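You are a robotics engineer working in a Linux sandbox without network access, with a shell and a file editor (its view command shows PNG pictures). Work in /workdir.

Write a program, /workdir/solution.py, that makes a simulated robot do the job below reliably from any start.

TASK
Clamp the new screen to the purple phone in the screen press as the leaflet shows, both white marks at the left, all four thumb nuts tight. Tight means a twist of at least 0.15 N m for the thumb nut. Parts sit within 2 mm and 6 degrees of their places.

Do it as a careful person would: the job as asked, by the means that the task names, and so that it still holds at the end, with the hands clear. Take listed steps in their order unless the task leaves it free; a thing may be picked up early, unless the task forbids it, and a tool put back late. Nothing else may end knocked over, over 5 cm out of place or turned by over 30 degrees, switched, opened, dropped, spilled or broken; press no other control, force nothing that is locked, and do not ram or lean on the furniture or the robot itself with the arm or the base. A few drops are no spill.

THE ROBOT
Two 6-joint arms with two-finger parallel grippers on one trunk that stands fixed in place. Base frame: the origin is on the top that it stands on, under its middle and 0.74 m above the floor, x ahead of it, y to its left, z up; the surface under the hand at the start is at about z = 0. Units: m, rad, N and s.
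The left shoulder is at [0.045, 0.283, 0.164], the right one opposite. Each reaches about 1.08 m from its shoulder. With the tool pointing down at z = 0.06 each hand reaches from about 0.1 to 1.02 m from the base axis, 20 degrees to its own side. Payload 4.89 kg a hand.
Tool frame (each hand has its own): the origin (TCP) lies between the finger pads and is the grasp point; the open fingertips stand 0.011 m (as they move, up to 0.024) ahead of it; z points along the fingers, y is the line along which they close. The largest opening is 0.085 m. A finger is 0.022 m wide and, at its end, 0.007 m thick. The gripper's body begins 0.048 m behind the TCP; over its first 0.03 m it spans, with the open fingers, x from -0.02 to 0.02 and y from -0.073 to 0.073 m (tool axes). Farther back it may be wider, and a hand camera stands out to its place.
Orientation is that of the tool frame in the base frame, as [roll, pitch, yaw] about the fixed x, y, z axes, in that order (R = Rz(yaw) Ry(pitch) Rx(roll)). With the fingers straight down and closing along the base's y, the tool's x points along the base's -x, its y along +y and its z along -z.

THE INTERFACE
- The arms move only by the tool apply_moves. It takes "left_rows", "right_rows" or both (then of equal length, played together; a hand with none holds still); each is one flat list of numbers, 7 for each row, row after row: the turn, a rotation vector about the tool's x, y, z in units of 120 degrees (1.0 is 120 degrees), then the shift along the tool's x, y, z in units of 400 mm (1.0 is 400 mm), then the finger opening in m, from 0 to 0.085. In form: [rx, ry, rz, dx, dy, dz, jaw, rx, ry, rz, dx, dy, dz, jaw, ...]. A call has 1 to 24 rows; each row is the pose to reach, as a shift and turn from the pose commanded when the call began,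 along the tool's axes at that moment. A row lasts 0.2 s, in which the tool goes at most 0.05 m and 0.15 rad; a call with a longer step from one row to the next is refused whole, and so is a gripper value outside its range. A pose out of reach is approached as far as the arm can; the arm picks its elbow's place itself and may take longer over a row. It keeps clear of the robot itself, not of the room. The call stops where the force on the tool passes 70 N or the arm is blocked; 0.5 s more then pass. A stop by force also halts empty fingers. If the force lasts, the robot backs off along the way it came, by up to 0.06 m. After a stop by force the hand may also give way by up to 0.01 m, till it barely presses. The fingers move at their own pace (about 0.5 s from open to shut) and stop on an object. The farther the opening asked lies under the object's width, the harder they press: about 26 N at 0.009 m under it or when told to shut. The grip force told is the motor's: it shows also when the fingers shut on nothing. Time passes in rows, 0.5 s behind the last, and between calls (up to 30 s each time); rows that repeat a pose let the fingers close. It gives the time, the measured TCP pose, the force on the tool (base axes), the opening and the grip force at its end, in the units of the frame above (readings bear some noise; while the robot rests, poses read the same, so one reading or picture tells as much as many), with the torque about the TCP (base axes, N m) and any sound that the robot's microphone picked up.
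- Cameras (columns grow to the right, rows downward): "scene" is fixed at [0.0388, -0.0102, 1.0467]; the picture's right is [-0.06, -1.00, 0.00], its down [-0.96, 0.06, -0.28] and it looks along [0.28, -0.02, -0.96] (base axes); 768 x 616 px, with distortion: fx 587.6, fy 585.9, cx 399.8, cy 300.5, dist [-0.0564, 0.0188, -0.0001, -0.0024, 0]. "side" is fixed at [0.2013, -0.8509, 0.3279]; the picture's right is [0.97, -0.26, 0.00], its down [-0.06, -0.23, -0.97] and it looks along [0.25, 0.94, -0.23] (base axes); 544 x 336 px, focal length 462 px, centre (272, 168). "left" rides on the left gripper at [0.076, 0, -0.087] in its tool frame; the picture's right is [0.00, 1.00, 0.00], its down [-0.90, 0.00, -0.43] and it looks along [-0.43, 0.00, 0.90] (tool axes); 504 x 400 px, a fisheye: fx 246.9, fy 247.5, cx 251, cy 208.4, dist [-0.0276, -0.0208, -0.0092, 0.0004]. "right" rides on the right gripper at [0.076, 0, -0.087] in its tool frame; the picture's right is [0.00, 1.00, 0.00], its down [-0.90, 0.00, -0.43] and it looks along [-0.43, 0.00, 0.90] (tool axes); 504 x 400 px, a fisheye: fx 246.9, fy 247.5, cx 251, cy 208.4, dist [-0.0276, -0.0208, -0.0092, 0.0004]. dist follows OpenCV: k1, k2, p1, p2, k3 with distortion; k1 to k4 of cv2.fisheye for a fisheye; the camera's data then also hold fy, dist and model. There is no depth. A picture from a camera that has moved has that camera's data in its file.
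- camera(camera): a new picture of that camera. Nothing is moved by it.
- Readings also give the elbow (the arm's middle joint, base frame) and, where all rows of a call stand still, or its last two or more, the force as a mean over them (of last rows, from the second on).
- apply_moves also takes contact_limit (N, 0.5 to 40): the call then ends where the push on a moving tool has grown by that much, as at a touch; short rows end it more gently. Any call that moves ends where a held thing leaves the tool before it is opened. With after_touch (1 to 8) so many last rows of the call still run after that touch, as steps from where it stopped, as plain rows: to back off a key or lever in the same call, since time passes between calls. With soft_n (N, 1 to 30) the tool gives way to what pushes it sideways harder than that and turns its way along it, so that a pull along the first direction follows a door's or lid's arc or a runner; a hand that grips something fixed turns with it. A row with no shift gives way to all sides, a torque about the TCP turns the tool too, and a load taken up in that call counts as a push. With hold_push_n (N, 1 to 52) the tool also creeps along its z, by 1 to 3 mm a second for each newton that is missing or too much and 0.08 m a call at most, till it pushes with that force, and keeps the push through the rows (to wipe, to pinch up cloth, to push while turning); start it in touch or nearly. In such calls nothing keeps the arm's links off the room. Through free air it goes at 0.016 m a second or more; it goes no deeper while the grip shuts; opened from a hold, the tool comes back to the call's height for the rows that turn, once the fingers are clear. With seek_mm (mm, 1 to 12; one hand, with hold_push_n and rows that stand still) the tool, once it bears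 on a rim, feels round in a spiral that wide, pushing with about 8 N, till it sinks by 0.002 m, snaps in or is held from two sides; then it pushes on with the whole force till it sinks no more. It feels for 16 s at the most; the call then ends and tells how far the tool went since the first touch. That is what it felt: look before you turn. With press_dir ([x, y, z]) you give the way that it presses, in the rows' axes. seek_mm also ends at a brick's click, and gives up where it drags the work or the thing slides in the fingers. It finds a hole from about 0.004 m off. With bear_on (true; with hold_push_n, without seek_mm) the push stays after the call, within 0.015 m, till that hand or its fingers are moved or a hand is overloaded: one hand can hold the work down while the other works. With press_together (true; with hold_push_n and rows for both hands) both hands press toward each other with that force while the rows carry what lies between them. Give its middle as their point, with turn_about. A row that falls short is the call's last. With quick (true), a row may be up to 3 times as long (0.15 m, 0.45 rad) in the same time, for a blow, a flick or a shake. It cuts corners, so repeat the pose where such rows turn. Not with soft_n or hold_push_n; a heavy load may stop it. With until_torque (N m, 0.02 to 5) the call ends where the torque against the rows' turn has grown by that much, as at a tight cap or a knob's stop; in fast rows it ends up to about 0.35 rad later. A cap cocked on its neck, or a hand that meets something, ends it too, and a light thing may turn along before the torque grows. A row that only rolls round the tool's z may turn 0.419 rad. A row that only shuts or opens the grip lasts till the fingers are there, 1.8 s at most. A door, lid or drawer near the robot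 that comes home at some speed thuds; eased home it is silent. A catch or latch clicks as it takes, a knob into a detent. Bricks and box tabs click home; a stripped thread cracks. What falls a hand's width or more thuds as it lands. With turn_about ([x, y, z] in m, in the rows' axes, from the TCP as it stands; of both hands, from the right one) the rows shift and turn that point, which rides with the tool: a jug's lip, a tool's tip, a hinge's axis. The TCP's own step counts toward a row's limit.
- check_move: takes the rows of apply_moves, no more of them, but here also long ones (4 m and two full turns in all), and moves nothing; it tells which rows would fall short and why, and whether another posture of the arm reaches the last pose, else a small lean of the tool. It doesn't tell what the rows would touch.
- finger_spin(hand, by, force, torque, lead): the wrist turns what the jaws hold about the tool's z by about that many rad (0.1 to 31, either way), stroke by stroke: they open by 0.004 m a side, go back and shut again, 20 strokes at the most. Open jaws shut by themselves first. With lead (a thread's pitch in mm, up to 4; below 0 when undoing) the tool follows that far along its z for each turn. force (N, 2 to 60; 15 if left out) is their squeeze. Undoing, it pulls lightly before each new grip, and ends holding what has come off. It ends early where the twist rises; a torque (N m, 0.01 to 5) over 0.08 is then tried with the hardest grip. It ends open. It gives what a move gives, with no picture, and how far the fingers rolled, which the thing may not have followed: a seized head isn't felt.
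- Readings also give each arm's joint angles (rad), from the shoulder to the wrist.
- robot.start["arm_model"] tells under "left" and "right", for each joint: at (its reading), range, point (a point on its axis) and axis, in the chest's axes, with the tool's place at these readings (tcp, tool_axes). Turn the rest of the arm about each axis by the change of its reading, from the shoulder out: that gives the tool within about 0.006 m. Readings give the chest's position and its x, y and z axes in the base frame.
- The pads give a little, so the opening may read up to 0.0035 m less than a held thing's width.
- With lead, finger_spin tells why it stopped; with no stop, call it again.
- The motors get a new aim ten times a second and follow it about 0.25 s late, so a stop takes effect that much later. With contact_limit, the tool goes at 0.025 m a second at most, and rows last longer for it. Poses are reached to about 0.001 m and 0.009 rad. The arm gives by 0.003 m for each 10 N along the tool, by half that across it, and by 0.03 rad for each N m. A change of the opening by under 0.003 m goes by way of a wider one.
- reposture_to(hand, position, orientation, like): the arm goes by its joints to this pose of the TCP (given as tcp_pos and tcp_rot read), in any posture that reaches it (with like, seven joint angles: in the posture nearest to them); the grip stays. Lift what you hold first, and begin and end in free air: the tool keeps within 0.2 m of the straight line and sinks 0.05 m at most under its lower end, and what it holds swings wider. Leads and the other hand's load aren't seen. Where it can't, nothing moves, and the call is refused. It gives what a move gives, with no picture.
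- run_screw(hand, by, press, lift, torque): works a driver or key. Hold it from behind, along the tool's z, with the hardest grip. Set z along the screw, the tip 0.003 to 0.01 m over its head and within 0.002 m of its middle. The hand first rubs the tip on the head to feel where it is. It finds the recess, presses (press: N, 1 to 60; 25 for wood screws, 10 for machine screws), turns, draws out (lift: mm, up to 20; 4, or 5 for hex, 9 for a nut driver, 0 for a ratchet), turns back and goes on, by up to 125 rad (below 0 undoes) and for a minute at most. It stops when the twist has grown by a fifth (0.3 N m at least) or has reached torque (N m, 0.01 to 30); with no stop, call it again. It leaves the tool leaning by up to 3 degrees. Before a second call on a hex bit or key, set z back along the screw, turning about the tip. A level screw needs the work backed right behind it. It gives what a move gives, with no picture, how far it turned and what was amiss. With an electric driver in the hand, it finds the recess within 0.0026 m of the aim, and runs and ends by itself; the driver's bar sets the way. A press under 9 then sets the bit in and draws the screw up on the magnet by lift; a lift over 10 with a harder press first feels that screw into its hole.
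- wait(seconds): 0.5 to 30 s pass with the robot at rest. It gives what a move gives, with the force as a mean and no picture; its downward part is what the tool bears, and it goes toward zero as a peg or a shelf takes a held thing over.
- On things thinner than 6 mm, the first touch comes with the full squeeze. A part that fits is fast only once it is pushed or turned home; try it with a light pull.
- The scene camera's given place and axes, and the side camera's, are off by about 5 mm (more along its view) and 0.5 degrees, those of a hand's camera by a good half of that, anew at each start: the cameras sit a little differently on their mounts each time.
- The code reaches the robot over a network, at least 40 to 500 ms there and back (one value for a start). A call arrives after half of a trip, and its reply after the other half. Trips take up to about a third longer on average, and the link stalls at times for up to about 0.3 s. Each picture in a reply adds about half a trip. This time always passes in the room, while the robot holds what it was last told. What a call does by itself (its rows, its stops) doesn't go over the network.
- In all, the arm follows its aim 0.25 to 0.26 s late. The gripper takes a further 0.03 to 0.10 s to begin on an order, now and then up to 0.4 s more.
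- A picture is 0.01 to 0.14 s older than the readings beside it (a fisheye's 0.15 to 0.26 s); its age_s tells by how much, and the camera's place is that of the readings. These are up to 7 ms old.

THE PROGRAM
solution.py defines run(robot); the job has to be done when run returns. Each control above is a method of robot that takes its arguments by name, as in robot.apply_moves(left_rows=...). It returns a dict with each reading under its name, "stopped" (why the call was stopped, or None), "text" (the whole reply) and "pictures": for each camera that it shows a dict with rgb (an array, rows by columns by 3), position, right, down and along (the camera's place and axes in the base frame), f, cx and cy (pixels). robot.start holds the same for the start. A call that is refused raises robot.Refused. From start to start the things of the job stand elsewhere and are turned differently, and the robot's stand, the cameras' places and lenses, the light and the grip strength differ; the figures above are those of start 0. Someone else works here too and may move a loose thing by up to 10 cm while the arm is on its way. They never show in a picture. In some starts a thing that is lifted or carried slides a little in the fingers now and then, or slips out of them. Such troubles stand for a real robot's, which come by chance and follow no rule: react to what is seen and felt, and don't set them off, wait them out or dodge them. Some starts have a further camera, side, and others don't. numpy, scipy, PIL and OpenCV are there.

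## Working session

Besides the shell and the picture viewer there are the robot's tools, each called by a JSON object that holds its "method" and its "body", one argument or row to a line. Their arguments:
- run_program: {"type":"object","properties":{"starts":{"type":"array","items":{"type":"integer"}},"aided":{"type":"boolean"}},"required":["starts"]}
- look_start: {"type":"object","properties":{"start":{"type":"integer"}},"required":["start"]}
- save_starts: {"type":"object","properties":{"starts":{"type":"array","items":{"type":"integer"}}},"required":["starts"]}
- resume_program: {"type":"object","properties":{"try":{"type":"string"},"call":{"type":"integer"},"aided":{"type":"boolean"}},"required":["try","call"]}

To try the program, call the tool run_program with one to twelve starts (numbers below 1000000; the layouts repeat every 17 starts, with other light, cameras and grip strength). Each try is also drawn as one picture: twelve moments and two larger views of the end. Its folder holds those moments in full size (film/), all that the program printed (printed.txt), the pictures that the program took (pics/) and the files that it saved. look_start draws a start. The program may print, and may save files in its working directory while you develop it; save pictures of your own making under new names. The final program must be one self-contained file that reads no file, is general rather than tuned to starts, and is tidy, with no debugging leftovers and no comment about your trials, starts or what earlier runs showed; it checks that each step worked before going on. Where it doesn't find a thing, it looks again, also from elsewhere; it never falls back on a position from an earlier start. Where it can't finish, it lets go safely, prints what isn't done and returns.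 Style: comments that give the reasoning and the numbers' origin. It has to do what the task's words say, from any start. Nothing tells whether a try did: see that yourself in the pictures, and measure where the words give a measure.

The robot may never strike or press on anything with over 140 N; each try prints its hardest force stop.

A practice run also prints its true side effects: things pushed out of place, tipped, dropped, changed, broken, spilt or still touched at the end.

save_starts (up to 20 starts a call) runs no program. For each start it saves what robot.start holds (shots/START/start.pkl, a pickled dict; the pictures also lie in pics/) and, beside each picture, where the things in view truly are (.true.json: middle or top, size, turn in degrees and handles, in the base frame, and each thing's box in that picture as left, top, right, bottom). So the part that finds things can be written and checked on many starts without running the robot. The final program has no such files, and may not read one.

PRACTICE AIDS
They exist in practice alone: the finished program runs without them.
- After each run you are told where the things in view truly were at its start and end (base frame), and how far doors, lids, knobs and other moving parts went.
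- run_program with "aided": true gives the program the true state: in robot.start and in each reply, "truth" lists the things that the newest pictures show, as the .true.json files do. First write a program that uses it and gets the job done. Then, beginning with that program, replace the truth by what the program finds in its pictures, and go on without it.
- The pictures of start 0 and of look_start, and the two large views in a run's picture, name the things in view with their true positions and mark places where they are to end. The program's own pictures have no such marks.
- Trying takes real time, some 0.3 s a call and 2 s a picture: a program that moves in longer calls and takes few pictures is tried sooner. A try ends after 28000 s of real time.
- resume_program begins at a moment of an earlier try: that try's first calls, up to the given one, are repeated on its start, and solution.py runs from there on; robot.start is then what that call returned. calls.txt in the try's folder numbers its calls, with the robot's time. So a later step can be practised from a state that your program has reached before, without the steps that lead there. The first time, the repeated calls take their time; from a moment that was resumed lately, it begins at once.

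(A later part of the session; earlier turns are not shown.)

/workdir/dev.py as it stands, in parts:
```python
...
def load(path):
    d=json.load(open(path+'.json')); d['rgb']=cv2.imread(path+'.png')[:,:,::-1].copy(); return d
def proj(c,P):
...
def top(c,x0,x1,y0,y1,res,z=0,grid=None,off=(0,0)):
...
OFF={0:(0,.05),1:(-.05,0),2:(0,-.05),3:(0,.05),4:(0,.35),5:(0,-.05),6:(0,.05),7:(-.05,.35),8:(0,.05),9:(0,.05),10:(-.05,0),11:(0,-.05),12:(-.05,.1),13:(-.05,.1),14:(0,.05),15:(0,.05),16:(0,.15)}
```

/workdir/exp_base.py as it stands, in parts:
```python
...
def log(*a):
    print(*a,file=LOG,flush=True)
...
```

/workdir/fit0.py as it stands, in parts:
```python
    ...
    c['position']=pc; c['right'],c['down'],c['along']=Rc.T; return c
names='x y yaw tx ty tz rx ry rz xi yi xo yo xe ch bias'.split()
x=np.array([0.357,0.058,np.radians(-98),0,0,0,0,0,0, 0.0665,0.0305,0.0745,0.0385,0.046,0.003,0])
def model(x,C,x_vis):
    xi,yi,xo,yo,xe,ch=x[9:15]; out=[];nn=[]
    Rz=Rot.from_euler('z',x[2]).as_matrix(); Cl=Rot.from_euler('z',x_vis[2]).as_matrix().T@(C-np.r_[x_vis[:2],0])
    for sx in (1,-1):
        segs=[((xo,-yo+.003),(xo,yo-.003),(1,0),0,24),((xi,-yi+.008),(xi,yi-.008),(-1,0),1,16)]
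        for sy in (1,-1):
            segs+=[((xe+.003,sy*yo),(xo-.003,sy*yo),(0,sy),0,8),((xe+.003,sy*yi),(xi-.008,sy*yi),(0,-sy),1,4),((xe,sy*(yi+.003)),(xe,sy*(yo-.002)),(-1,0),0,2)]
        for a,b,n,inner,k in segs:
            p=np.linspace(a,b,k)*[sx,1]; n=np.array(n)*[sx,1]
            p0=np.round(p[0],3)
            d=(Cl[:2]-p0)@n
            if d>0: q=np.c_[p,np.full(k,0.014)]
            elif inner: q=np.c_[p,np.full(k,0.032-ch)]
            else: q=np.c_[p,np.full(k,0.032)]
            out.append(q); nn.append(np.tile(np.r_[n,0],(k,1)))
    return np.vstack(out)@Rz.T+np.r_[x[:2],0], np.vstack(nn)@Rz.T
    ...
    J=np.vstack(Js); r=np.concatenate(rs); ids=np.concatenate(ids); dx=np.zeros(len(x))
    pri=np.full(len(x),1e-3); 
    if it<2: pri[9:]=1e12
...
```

```bash
cd /workdir; cat > stats.py <<'EOF'
from dev import *
import collections
np.set_printoptions(precision=2,suppress=True,linewidth=200)
S=collections.defaultdict(list); tabs=[]
for i in range(51):
    t=json.load(open(f'shots/{i}/pics/000_scene.true.json'))['things']; o=np.array(OFF[i%17])
    if i>=17:
        t0=json.load(open(f'shots/{i%17}/pics/000_scene.true.json'))['things']
        d=max(np.abs(np.array(a['centre'])-b['centre']).max() for a,b in zip(t,t0) if a['name']==b['name'])
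        if d>0.002: print('differs',i,d)
    for cn in ('scene','left','right'):
        c=load(f'shots/{i}/pics/000_{cn}')
        if cn=='scene' and i%17 in (0,7): print(i,c['position'],c['f'])
        im=top(c,0.1,0.52,-0.42,0.58,0.004,0,None,o)[:,:,::-1].reshape(-1,3).astype(float); im=im[im.max(1)>30]
        if len(im)<500: continue
        L=np.log(im+8); ab=np.c_[L[:,0]-L[:,1],L[:,2]-L[:,1]]
        m=(ab[:,1]-ab[:,0]<-0.08)&(ab[:,0]<0.25)&(ab[:,1]>-0.5)
        ref=np.median(L[m],0); tabs.append([ref[0]-ref[1],ref[2]-ref[1],ref[1],m.mean()])
        def samp(name,P):
            uv=proj(c,P); 
            if (uv<2).any() or uv[0]>c['rgb'].shape[1]-3 or uv[1]>c['rgb'].shape[0]-3: return
            v=np.log(cv2.getRectSubPix(c['rgb'],(1,1),tuple(map(float,uv)))[0,0]+8.)-ref
            S[name].append([v[0]-v[1],v[2]-v[1],v[1]])
        for x in t:
            p=np.array(x['centre']); p[2]=x['foot_top_z'][1]
            if x['name']=='screen press': p[2]=0.014
            if x['name'] in('thumb nut','rubber buffer'):
                # brightest/most typical pixel near the place, since the camera's place is off
                uv=np.int32(proj(c,p)); r=c['rgb'][max(uv[1]-5,0):uv[1]+6,max(uv[0]-5,0):uv[0]+6].reshape(-1,3)
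                if len(r)<121 or r.max()<10: continue
                v=np.log(r+8.)-ref; v=np.c_[v[:,0]-v[:,1],v[:,2]-v[:,1],v[:,1]]
                k=np.argsort(v[:,1] if 'buf' in x['name'] else v[:,2])[:30]; S[x['name']].append(np.median(v[k],0))
            else: samp(x['name'],p)
        for s in (1,-1): samp('mat',np.r_[o+[0.335,0.235*s],0.002])
        samp('leaflet',np.r_[o+[0.555,0.03],0.04])
print('table',np.percentile(tabs,[0,5,50,95,100],axis=0).T)
for k,v in S.items(): print(k,len(v),*np.percentile(v,[3,10,50,90,97],axis=0).T)
EOF
python3 stats.py
```

```text
0 [0.0388, -0.0102, 1.0467] 587.6
7 [0.4932, 0.4767, 1.0663] 678.6
17 [-0.1182, 0.0242, 1.3638] 794.1
24 [-0.1063, 0.0483, 0.8484] 382.7
34 [0.0999, -0.2442, 1.0183] 792.5
41 [-0.0968, 0.038, 0.8502] 313.9
table [[-0.01  0.02  0.07  0.13  0.18]
 [-0.26 -0.24 -0.19 -0.14 -0.1 ]
 [ 4.64  4.76  4.95  5.14  5.3 ]
 [ 0.57  0.63  0.76  0.89  0.93]]
screen press 146 [-0.1  -0.08 -0.07 -0.06 -0.05] [0.13 0.13 0.16 0.19 0.21] [-2.76 -0.16  0.34  0.55  0.63]
screenless phone 101 [-0.14 -0.09 -0.06 -0.03 -0.01] [0.1  0.15 0.17 0.21 0.24] [-2.98 -2.92 -0.89 -0.56 -0.09]
new screen 138 [-0.19 -0.17 -0.11 -0.06 -0.05] [0.12 0.13 0.19 0.3  0.33] [-2.96 -2.78 -1.44 -1.11 -0.25]
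silicone pad 112 [-0.11 -0.07  0.53  0.55  0.56] [-0.44 -0.42 -0.38  0.19  0.22] [-3.   -2.89 -0.29 -0.19 -0.12]
pressure plate 144 [-0.17 -0.08 -0.06 -0.05 -0.02] [0.11 0.14 0.16 0.21 0.23] [-2.84 -2.04  0.47  0.63  0.66]
clamp bar 161 [-0.1  -0.02  0.54  0.81  0.85] [0.01 0.04 0.1  0.14 0.18] [-2.87 -1.48 -0.6  -0.29 -0.13]
rubber buffer 523 [-0.05  0.02  0.12  0.16  0.18] [-1.19 -1.03 -0.71 -0.07  0.09] [-0.96 -0.61 -0.27  0.01  0.13]
thumb nut 603 [-0.09 -0.08 -0.06 -0.01  0.01] [-0.01  0.04  0.15  0.2   0.22] [-1.64 -1.44 -1.05 -0.74 -0.62]
lid 105 [-0.12 -0.08 -0.05 -0.03 -0.01] [0.05 0.08 0.13 0.16 0.21] [-1.79 -1.18  0.42  0.55  0.58]
mat 262 [-0.36 -0.34 -0.28 -0.06 -0.  ] [0.09 0.19 0.38 0.41 0.42] [-2.96 -2.75 -0.32 -0.16 -0.09]
leaflet 174 [-0.07 -0.05 -0.03 -0.02  0.  ] [0.04 0.08 0.09 0.11 0.12] [-1.2  -0.19  0.22  0.34  0.4 ]
wash bottle 6 [-0.3  -0.3  -0.18 -0.12 -0.09] [0.16 0.22 0.35 0.52 0.53] [-1.28 -1.16 -0.85 -0.56 -0.43]
```

```bash
cd /workdir
sed -i 's/pri=np.full(len(x),1e-3); /pri=np.full(len(x),1e-3); pri[-1]=1e12/; s/xe ch bias/xe ch bv bias/; s/0.046,0.003,0\])/0.049,0.003,0.001,0])/; s/else: q=np.c_\[p,np.full(k,0.032)\]/else: q=np.c_[p,np.full(k,0.032-x[15])]/' fit0.py; python3 fit0.py tcp | head -1
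python3 -c "
from dev import *
C=pickle.load(open('tmp/cams_tcp.pkl','rb')); x=C[-1]
def T(i,cx,cy,hx,hy,z,r=0.0001):
    xs=np.arange(cx-hx,cx+hx-1e-7,r); ys=np.arange(cy+hy,cy-hy+1e-7,-r); X,Y=np.meshgrid(xs,ys)
    P=Rot.from_euler('z',x[2]).apply(np.stack([X,Y,X*0+z],-1).reshape(-1,3))+np.r_[x[:2],0]
    uv=proj(C[i],P).astype(np.float32).reshape(*X.shape,2); im=cv2.remap(np.ascontiguousarray(C[i]['rgb'][:,:,::-1]),uv[...,0],uv[...,1],cv2.INTER_CUBIC)
    return im
rows=[]
for i in (0,2,8):
    t=[]
    for sx,sy in ((1,1),(-1,1),(1,-1),(-1,-1)):
        im=T(i,0.035*sx,0.046*sy,0.008,0.008,0.064); cv2.circle(im,(80,80),30,(0,255,0),1); t.append(im)
        im=T(i,0.035*sx,0.046*sy,0.008,0.008,0.014); cv2.circle(im,(80,80),30,(0,0,255),1); t.append(im)
    rows.append(np.hstack(t))
im=T(2,0,-0.05,0.096,0.018,0.014,0.00015)
for k in range(-8,9): cv2.line(im,(int(640+k*0.01/0.00015),0),(int(640+k*0.01/0.00015),10),(0,255,0))
for yy in (-0.05,-0.06): im[int((-0.032-yy)/0.00015),::6]=(0,255,0)
rows.append(im[:,:1280])
im=T(6,0.062,0.0,0.032,0.064,0.032); im=cv2.rotate(im,cv2.ROTATE_90_CLOCKWISE); im=np.uint8(255*(im/255)**0.5)
for xx in (0.0665,0.075): im[int((xx-0.03)/0.0001),::6]=(0,255,0)
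rows.append(im[120:520])
cv2.imwrite('tmp/a.png',np.vstack(rows))
"
```

```text
mad 0.14859733080797752 {'x': 357.14, 'y': 57.77, 'yaw': -1707.25, 'tx': -0.45, 'ty': -0.06, 'tz': -3.22, 'rx': -6.14, 'ry': 7.6, 'rz': -2.98, 'xi': 66.56, 'yi': 30.61, 'xo': 76.4, 'yo': 38.38, 'xe': 50.21, 'ch': 1.92, 'bv': 2.04, 'bias': 0.0}
```

View /workdir/tmp/a.png

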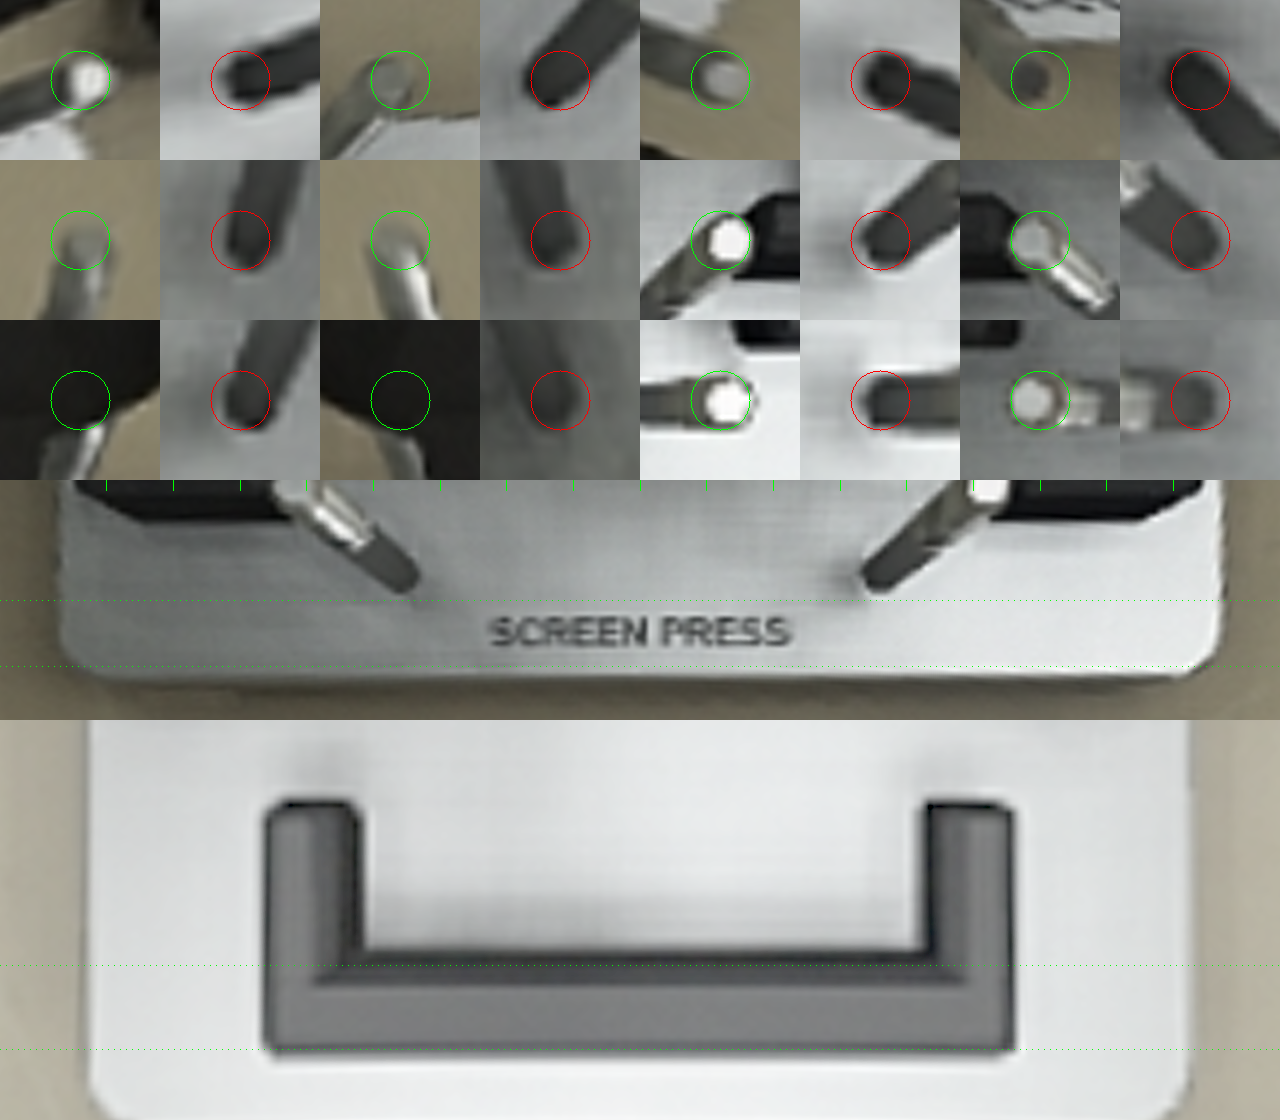

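```bash
cd /workdir
mkdir -p src; cat > src/10_arm.py <<'EOF'


# --------------------------------------------------------------------------------------
# Geometry
# --------------------------------------------------------------------------------------
UP = np.array([0.0, 0.0, 1.0])


def wrap(angle, period=2 * np.pi):
    return (angle + period / 2) % period - period / 2


def turn(vector):
    """Rotation matrix of a rotation vector."""
    return cv2.Rodrigues(np.asarray(vector, float))[0]


def turn_of(matrix):
    """Rotation vector of a rotation matrix."""
    return Rotation.from_matrix(matrix).as_rotvec()


class Pose:
    """A place p and axes R (columns) in some frame."""

    def __init__(self, p, R=None):
        self.p = np.array(p, float)
        self.R = np.eye(3) if R is None else R

    @staticmethod
    def flat(x, y, z=0.0, yaw=0.0):
        return Pose([x, y, z], turn(UP * yaw))

    @property
    def yaw(self):
        return np.arctan2(self.R[1, 0], self.R[0, 0])

    def __matmul__(self, other):
        return Pose(self.out(other.p), self.R @ other.R)

    def inverse(self):
        return Pose(-self.R.T @ self.p, self.R.T)

    def out(self, points):
        return np.asarray(points) @ self.R.T + self.p

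    def into(self, points):
        return (np.asarray(points) - self.p) @ self.R

    def moved(self, shift):
        return Pose(self.p + shift, self.R)

    def nudged(self, step):
        """Shifted by step[:3] and turned by step[3:], both in its own axes."""
        return Pose(self.out(step[:3]), self.R @ turn(step[3:]))

    def apart(self, other):
        """Distance on the plan."""
        return np.linalg.norm((self.p - other.p)[:2])


def tool_axes(heading, lean=0.0, roll=0.0):
    """Fingers down, the camera's side (tool x) towards `heading`. A lean about the closing
    line moves the wrist away from the camera's side, a roll towards one finger."""
    c, s = np.cos(heading), np.sin(heading)
    return np.array([[c, s, 0], [s, -c, 0], [0, 0, -1.0]]) @ turn([roll, 0, 0]) @ turn([0, lean, 0])


def tip_reach(opening):
    """How far the fingertips stand ahead of the TCP (measured by touching the bench)."""
    return np.interp(opening, [0.0, 0.018, 0.025, 0.040, 0.056, 0.060, 0.070, 0.085],
                     [0.0239, 0.0242, 0.0240, 0.0225, 0.0198, 0.0189, 0.0160, 0.0107])


# --------------------------------------------------------------------------------------
# The arms as chains of balls
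# --------------------------------------------------------------------------------------
# The right arm, from robot.start["arm_model"]; the left one is its mirror image.
ARM_BASE = np.array([0.06, -0.42, 0.164])
UPPER_ARM, FOREARM, SIDE_STEP, WRIST_LINK, HAND_LENGTH = 0.425, 0.392, 0.134, 0.100, 0.242
# Joint ranges (swing, shoulder, elbow, three of the wrist), a little inside the real ones
# and away from the stretched elbow and the straight wrist, where steering is poor.
JOINT_LOW = np.array([-2.9, -1.60, 0.25, -1.10, 0.45, -2.98])
JOINT_HIGH = np.array([2.9, 1.90, 2.82, 4.70, 2.69, 2.98])


def chain(start, end, radius, count):
    return np.c_[np.linspace(start, end, count), np.full(count, radius)]


# The trunk as the pictures show it: a foot, a bracket and a pole that leans backwards.
TRUNK = np.vstack([[[0, 0, 0.025, 0.053]],
                   chain([-0.10, 0.012, 0.08], [0.064, 0.012, 0.08], 0.02, 9),
                   chain([-0.10, -0.012, 0.08], [0.064, -0.012, 0.08], 0.02, 9),
                   chain([0, 0, 0.10], [-0.17, 0, 0.80], 0.028, 22)])


def hand_balls(opening):
    """Balls (x, y, z, radius) round the gripper and its camera, in the tool frame."""
    tip, half = tip_reach(opening), opening / 2
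    finger = np.array([[x, half + y, tip - back, r] for x in (-0.007, 0.0, 0.007)
                       for y, back, r in ((0.0035, 0.004, 0.0045), (0.004, 0.012, 0.005),
                                          (0.006, 0.025, 0.007))]
                      + [[0, half + 0.014, tip - 0.044, 0.016],
                         [0, 0.047 + 0.11 * opening, -0.066, 0.018],
                         [0, 0.016 + half / 2, -0.050, 0.019]])
    body = [[0, 0, -0.088, 0.042], [0, 0, -0.125, 0.040],
            [0.078, 0, -0.102, 0.030], [0.045, 0, -0.128, 0.022]]
    return np.vstack([finger, finger * [1, -1, 1, 1], body])


class Linkage:
    """One arm's kinematics in the posture that it starts in. A configuration is (swing,
    reach and height of the wrist, the wrist's pitch, bend and roll): straight lines between
    configurations go round the arm's own base and keep an upright tool upright."""
    FOOT, UPPER, OUTER = slice(0, 3), slice(0, 19), slice(26, None)     # of the balls

    def __init__(self, side):
        self.mirror = np.array([1.0, 1.0 if side == 'right' else -1.0, 1.0])
        self.base = ARM_BASE * self.mirror

    def config(self, pose):
        """The configuration for a tool pose; NaN where the wrist can't get there."""
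        x, z = pose.R[:, 0] * self.mirror, pose.R[:, 2] * self.mirror
        wrist = pose.p * self.mirror - HAND_LENGTH * z - ARM_BASE
        distance = np.hypot(wrist[0], wrist[1])
        if distance < SIDE_STEP + 0.01:
            return np.full(6, np.nan)
        swing = wrap(np.arctan2(wrist[1], wrist[0]) - np.arcsin(SIDE_STEP / distance))
        ahead = np.array([np.cos(swing), np.sin(swing), 0])
        pitch = np.arctan2(-z @ ahead, -z[2])
        link = np.cos(pitch) * ahead - np.sin(pitch) * UP
        wrist = wrist - WRIST_LINK * link
        return np.array([swing, wrist @ ahead, wrist[2], pitch, np.arccos(z @ np.cross(UP, ahead)),
                         np.arctan2(-x @ np.cross(z, link), -x @ link)])

    def _frames(self, configs):
        swing, reach, height, pitch, bend, roll = np.atleast_2d(configs).T[:, :, None]
        ahead = np.cos(swing) * [1, 0, 0] + np.sin(swing) * [0, 1, 0]
        side = np.cross(UP, ahead)
        link = np.cos(pitch) * ahead - np.sin(pitch) * UP
        z = np.cos(bend) * side - np.sin(bend) * (np.sin(pitch) * ahead + np.cos(pitch) * UP)
        x = -np.cos(roll) * link - np.sin(roll) * np.cross(z, link)
        wrist = ARM_BASE + reach * ahead + height * UP
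        tcp = wrist + SIDE_STEP * side + WRIST_LINK * link + HAND_LENGTH * z
        x, z = x * self.mirror, z * self.mirror
        return ahead, side, link, wrist, tcp * self.mirror, np.stack([x, np.cross(z, x), z], -1)

    def pose(self, config):
        tcp, axes = self._frames(config)[-2:]
        return Pose(tcp[0], axes[0])

    def joints(self, configs):
        swing, reach, height, pitch, bend, roll = np.atleast_2d(configs).T
        elbow = np.arccos(np.clip((reach ** 2 + height ** 2 - UPPER_ARM ** 2 - FOREARM ** 2)
                                  / (2 * UPPER_ARM * FOREARM), -1, 1))
        shoulder = np.arctan2(reach, height) - np.arctan2(
            FOREARM * np.sin(elbow), UPPER_ARM + FOREARM * np.cos(elbow))
        return np.stack([swing, shoulder, elbow, shoulder + elbow - pitch, bend, roll], -1)

    def in_range(self, configs):
        joints = self.joints(configs)
        return np.all((joints > JOINT_LOW) & (joints < JOINT_HIGH), axis=1)

    def balls(self, configs, carried):
        """Centres (configuration, ball, 3) and radii of the arm's links, followed by those of
        `carried`, balls in the tool frame. The radii are the housings' in the pictures."""
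        ahead, side, link, wrist, tcp, axes = self._frames(configs)
        shoulder = self.joints(configs)[:, 1:2]
        base = ARM_BASE + 0 * ahead
        elbow = base + UPPER_ARM * (np.sin(shoulder) * ahead + np.cos(shoulder) * UP)
        outer = wrist + SIDE_STEP * side
        links = [(base - 0.13 * UP, base, 0.065, 3),
                 (base + 0.06 * side, base + 0.155 * side, 0.062, 3),
                 (base + 0.138 * side, elbow + 0.138 * side, 0.052, 10),
                 (elbow + 0.155 * side, elbow + 0.01 * side, 0.062, 3),
                 (elbow + 0.007 * side, wrist + 0.007 * side, 0.044, 10),
                 (wrist - 0.015 * side, outer, 0.043, 4),
                 (outer - 0.015 * link, outer + WRIST_LINK * link, 0.043, 3)]
        centres = [np.linspace(a, b, n, axis=1) * self.mirror for a, b, _, n in links]
        carried = np.vstack([chain([0, 0, -0.257], [0, 0, -0.165], 0.043, 4), carried])
        centres.append(tcp[:, None] + carried[:, :3] @ axes.transpose(0, 2, 1))
        radii = [np.full(n, r) for _, _, r, n in links] + [carried[:, 3]]
        return np.concatenate(centres, 1), np.concatenate(radii)


def ball_gap(centres, radii, others, other_radii):
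    """Per configuration, the least gap between two sets of balls."""
    square = ((centres ** 2).sum(-1)[..., None] + (others ** 2).sum(-1)[..., None, :]
              - 2 * centres @ np.swapaxes(others, -1, -2))
    return (np.sqrt(np.maximum(square, 0)) - radii[:, None] - other_radii).min((1, 2))
EOF
cat > src/00_head.py <<'EOF'
"""Clamp the new screen to the phone in the screen press."""
import itertools

import cv2
import numpy as np
from scipy.ndimage import map_coordinates
from scipy.sparse.csgraph import dijkstra
from scipy.spatial.transform import Rotation
EOF
cat src/00_head.py src/10_arm.py > solution.py; cat >> solution.py <<'EOF'
import pickle, re
def rows_for(frm, poses, jaw):
    out=[]
    for p in poses:
        out+=list(turn_of(frm.R.T@p.R)/(2*np.pi/3))+list(frm.into(p.p)/0.4)+[jaw]
    return [float(x) for x in out]
def run(robot):
    rng=np.random.default_rng(0); data=[]; o=robot.start
    K={s:Linkage(s) for s in ('left','right')}
    def cur(s): return Pose(o[s+'_tcp_pos'],Rotation.from_euler('xyz',o[s+'_tcp_rot']).as_matrix())
    for rnd,(s,t,ct) in enumerate((('left','right',[0,0.35,0.45,0,np.pi/2,0]),('right','left',[0,0.35,0.45,0,np.pi/2,0]),('right','left',[0.7,0.25,0.6,0,np.pi/2,0]))):
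        for who,c1 in ((s,[0.0,0.4,0.42,0,np.pi/2,0]),(t,ct)):
            c0=K[who].config(cur(who)); 
            o=robot.apply_moves(**{who+'_rows':rows_for(cur(who),[K[who].pose(c) for c in np.linspace(c0,c1,21)[1:]],0.05)})
        print(K[s].joints(K[s].config(cur(s))),o[s+'_joint angles'])
        c0=K[s].config(cur(s)); co=K[t].config(cur(t)); ob,orad=K[t].balls(co,hand_balls(0.05)); n=0
        while n<220:
            zone=rng.integers(3) if rnd<2 else 2
            cen=[K[s].base[:2]+[0.1,0],np.array([0.07,0]),K[t].base[:2]*[1,0.7]+[0.08,0]][zone]
            p=np.r_[cen+rng.uniform(-1,1,2)*[0.14,0.2],rng.uniform(0.02,0.12)]
            g=Pose(p,tool_axes(rng.uniform(-np.pi,np.pi),rng.choice([0,1])*rng.uniform(-0.5,0.8)))
            c=K[s].config(g); ch=K[s].config(g.moved(-0.07*g.R[:,2])); 
            if np.isnan(c).any() or np.isnan(ch).any(): continue
            cs=np.vstack([np.linspace(c0,ch+[0,0,0.1,0,0,0],9)[1:],np.linspace(ch+[0,0,0.1,0,0,0],ch,4)[1:],np.linspace(ch,c,8)[1:]])
            if not K[s].in_range(cs).all(): continue
            b,r=K[s].balls(cs,hand_balls(0.05))
            gaps=np.stack([ball_gap(b[:,Linkage.OUTER],r[Linkage.OUTER],b[:,:15],r[:15]),ball_gap(b,r,TRUNK[:,:3],TRUNK[:,3]),ball_gap(b,r,ob[0],orad)],1)
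            if not -0.02<gaps.min()<0.05: continue
            try: a=robot.check_move(**{s+'_rows':rows_for(cur(s),[K[s].pose(x) for x in cs],0.05)})['text']
            except robot.Refused as e: a='REFUSED '+str(e)
            data.append((s,t,co,cs,gaps,a)); n+=1
    pickle.dump(data,open('oracle.pkl','wb'))
EOF
python3 -c "
import solution as S, numpy as np
for s,q,p in (('left',[0.11,0.251,1.496,1.747,1.571,0.112],[0.6331,0.2216,0.2646]),('right',[-0.007,0.119,1.564,1.684,1.571,-0.007],[0.6013,-0.2895,0.2999])):
    K=S.Linkage(s); P=S.Pose(p,S.tool_axes(np.pi)); c=K.config(P); print(K.joints(c).round(3),q,K.pose(c).p,np.abs(K.pose(c).R-P.R).max())
    P=S.Pose(p,S.tool_axes(1,0.4,0.2)); c=K.config(P); print(K.pose(c).p,np.abs(K.pose(c).R-P.R).max())
"
```

```text
[[0.11  0.251 1.497 1.748 1.571 0.11 ]] [0.11, 0.251, 1.496, 1.747, 1.571, 0.112] [0.6331 0.2216 0.2646] 6.085898931227982e-17
[0.6331 0.2216 0.2646] 1.6653345369377348e-16
[[-0.006  0.12   1.563  1.683  1.571 -0.006]] [-0.007, 0.119, 1.564, 1.684, 1.571, -0.007] [ 0.6013 -0.2895  0.2999] 1.1102230246251565e-16
[ 0.6013 -0.2895  0.2999] 3.3306690738754696e-16
```

{"method": "run_program", "body": {
  "starts": [16],
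  "aided": true
}}

```text
start 16: the program ran to its end; ended at 121 s after 666 calls; force stops 0; side effects: none; picture: runs/008_start16/film.png
truly, at the start (base frame, m): screen press middle [0.35, 0.182, 0.032], turned -89.0 degrees; screenless phone middle [0.292, 0.373, 0.016], turned -94.0 degrees; new screen middle [0.382, 0.385, 0.013], turned -90.0 degrees; silicone pad middle [0.288, -0.085, 0.014], turned -90.0 degrees; pressure plate middle [0.38, -0.092, 0.016], turned -91.0 degrees; clamp bar middle [0.154, 0.25, 0.005], turned -127.0 degrees; clamp bar middle [0.127, 0.007, 0.005], turned -150.0 degrees; rubber buffer middle [0.441, 0.535, 0.005], turned 41.0 degrees; rubber buffer middle [0.449, 0.13, 0.005], turned 95.0 degrees; rubber buffer middle [0.197, 0.07, 0.005], turned 135.0 degrees; rubber buffer middle [0.477, 0.487, 0.005], turned -16.0 degrees; thumb nut middle [0.463, 0.033, 0.007], turned -2.0 degrees; thumb nut middle [0.313, 0.04, 0.007], turned 129.0 degrees; thumb nut middle [0.524, -0.046, 0.007], turned -21.0 degrees; thumb nut middle [0.489, -0.094, 0.007], turned 0.0 degrees; lid middle [0.671, -0.22, 0.116], turned -94.0 degrees
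truly, at the end (base frame, m): screen press middle [0.35, 0.182, 0.032], turned -89.0 degrees; screenless phone middle [0.292, 0.373, 0.016], turned -94.0 degrees; new screen middle [0.382, 0.385, 0.013], turned -90.0 degrees; silicone pad middle [0.288, -0.085, 0.014], turned -90.0 degrees; pressure plate middle [0.38, -0.092, 0.016], turned -91.0 degrees; clamp bar middle [0.154, 0.25, 0.005], turned -127.0 degrees; clamp bar middle [0.127, 0.007, 0.005], turned -150.0 degrees; rubber buffer middle [0.441, 0.535, 0.005], turned 41.0 degrees; rubber buffer middle [0.449, 0.13, 0.005], turned 95.0 degrees; rubber buffer middle [0.197, 0.07, 0.005], turned 135.0 degrees; rubber buffer middle [0.477, 0.487, 0.005], turned -16.0 degrees; thumb nut middle [0.463, 0.033, 0.007], turned -2.0 degrees; thumb nut middle [0.313, 0.04, 0.007], turned 129.0 degrees; thumb nut middle [0.524, -0.046, 0.007], turned -21.0 degrees; thumb nut middle [0.489, -0.094, 0.007], turned 0.0 degrees; lid middle [0.671, -0.22, 0.116], turned -94.0 degrees
[[-0.0015975   0.01842799  1.56749077  1.58591787  1.57038898 -0.00219015]] [-0.002, 0.017, 0.0, 1.567, 1.587, 1.571, -0.002]
[[-1.31181117e-03  1.98775600e-02  1.56167440e+00  1.58155238e+00
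   1.57138898e+00 -7.19157710e-04]] [-0.002, 0.019, 0.0, 1.56, 1.581, 1.571, -0.002]
[[6.86643539e-04 1.93587967e-02 1.56475510e+00 1.58411314e+00
  1.57138898e+00 1.27929735e-03]] [0.0, 0.019, 0.0, 1.564, 1.583, 1.571, 0.0]
```

```bash
cd /workdir; cat > orc.py <<'EOF'
import pickle,re,numpy as np,collections
exec(open('src/00_head.py').read()+open('src/10_arm.py').read())
D=pickle.load(open('runs/008_start16/oracle.pkl','rb'))
print(collections.Counter(re.sub(r'[\d.]+','#',d[5])[:110] for d in D).most_common(8))
K={s:Linkage(s) for s in ('left','right')}
res=collections.defaultdict(list); ok=collections.defaultdict(list)
for s,t,co,cs,gaps,a in D:
    m=re.search(r'row (\d+): ([^;]*); short by ([\d.]+) m and ([\d.]+) rad',a)
    if not m:
        k=gaps.min(0).argmin(); ok[k].append(gaps.min()); continue
    i=int(m[1])-1
    if i==0: continue
    L=np.linalg.norm(K[s].pose(cs[i]).p-K[s].pose(cs[i-1]).p); f=np.clip(1-float(m[3])/max(L,1e-6),0,1)
    c=cs[i-1]+f*(cs[i]-cs[i-1]); b,r=K[s].balls(c,hand_balls(0.05)); ob,orad=K[t].balls(co,hand_balls(0.05))
    best=(9,)
    for k,(bb,rr,o0,A,ar) in enumerate(((b[0,26:],r[26:],26,b[0,:15],r[:15]),(b[0],r,0,TRUNK[:,:3],TRUNK[:,3]),(b[0],r,0,ob[0],orad))):
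        G=np.linalg.norm(bb[:,None]-A,axis=2)-rr[:,None]-ar; u,v=np.unravel_index(G.argmin(),G.shape)
        if G.min()<best[0]: best=(G.min(),k,u+o0,v)
    res[(best[1],m[2][:30])].append((round(best[0]*1000),int(best[2]),int(best[3])))
for k,v in res.items(): print('blocked',k,len(v),np.percentile([x[0] for x in v],[0,25,50,75,90,100]),sorted(v)[::-1][:10])
for k,v in ok.items(): print('free',k,len(v),np.round(np.percentile(v,[0,5,25,50])*1000))
EOF
python3 orc.py
```

```text
[('every row is in reach', 261), ('right hand would fall short: row #, #, #, #, #, #, #, #, #, #, #, #, # (row #: the arm would meet the other ar', 58), ('right hand would fall short: row #, #, #, #, #, #, #, #, #, #, #, # (row #: the arm would meet the other arm; ', 49), ('right hand would fall short: row #, #, #, #, #, #, #, #, #, #, # (row #: the arm would meet the other arm; sho', 25), ('right hand would fall short: row #, #, #, #, #, #, #, #, #, #, #, # (row #: joint # at its end (# is at the sh', 22), ('right hand would fall short: row #, #, #, #, #, #, #, #, #, #, # (row #: joint # at its end (# is at the shoul', 12), ('left hand would fall short: row #, #, #, #, #, #, #, #, #, #, # (row #: joint # at its end (# is at the should', 11), ('right hand would fall short: row #, #, #, #, #, #, #, #, #, # (row #: the arm would meet the other arm; short ', 11)]
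blocked (1, "the arm would meet the robot's") 28 [-16.    -8.    -4.5    3.25  11.3   32.  ] [(32, 16, 30), (25, 16, 29), (19, 16, 28), (8, 18, 28), (6, 64, 25), (6, 17, 28), (4, 18, 28), (3, 64, 26), (0, 64, 21), (0, 16, 28)]
blocked (0, "the arm would meet the robot's") 52 [ 6.  20.  26.5 32.  36.  42. ] [(42, 33, 8), (39, 64, 5), (38, 33, 7), (38, 33, 7), (36, 64, 5), (36, 64, 5), (36, 33, 7), (36, 33, 7), (35, 33, 7), (35, 33, 7)]
blocked (2, 'the arm would meet the other a') 257 [-20.   1.   5.  12.  21.  61.] [(61, 33, 49), (44, 36, 13), (42, 33, 49), (38, 64, 5), (38, 36, 13), (38, 36, 13), (37, 64, 10), (37, 36, 16), (30, 64, 9), (30, 42, 5)]
blocked (1, 'joint 6 at its end (1 is at th') 25 [ 19.   58.  101.  122.  163.2 191. ] [(191, 40, 9), (187, 40, 18), (178, 33, 29), (141, 40, 23), (131, 61, 23), (129, 40, 22), (122, 40, 23), (121, 52, 23), (120, 62, 24), (115, 61, 24)]
blocked (2, 'joint 6 at its end (1 is at th') 27 [ 19.  34.  64. 106. 131. 135.] [(135, 36, 33), (132, 36, 33), (131, 62, 9), (131, 36, 33), (128, 49, 5), (117, 52, 5), (112, 66, 66), (100, 62, 9), (80, 36, 33), (78, 50, 10)]
blocked (1, 'the arm would meet the other a') 4 [-11.   -10.25  -4.5    1.75   3.1    4.  ] [(4, 32, 25), (1, 16, 27), (-10, 16, 28), (-11, 33, 26)]
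blocked (0, 'joint 6 at its end (1 is at th') 4 [ 95.  101.  106.5 120.  138.  150. ] [(150, 52, 4), (110, 52, 3), (103, 52, 4), (95, 40, 4)]
blocked (0, "the arm can't take that pose f") 1 [96. 96. 96. 96. 96. 96.] [(96, 40, 3)]
blocked (2, "the arm would meet the robot's") 1 [24. 24. 24. 24. 24. 24.] [(24, 61, 1)]
free 1 129 [-17. -13.   5.  21.]
free 2 101 [-1.  5. 17. 27.]
free 0 31 [ 9. 16. 35. 39.]
```

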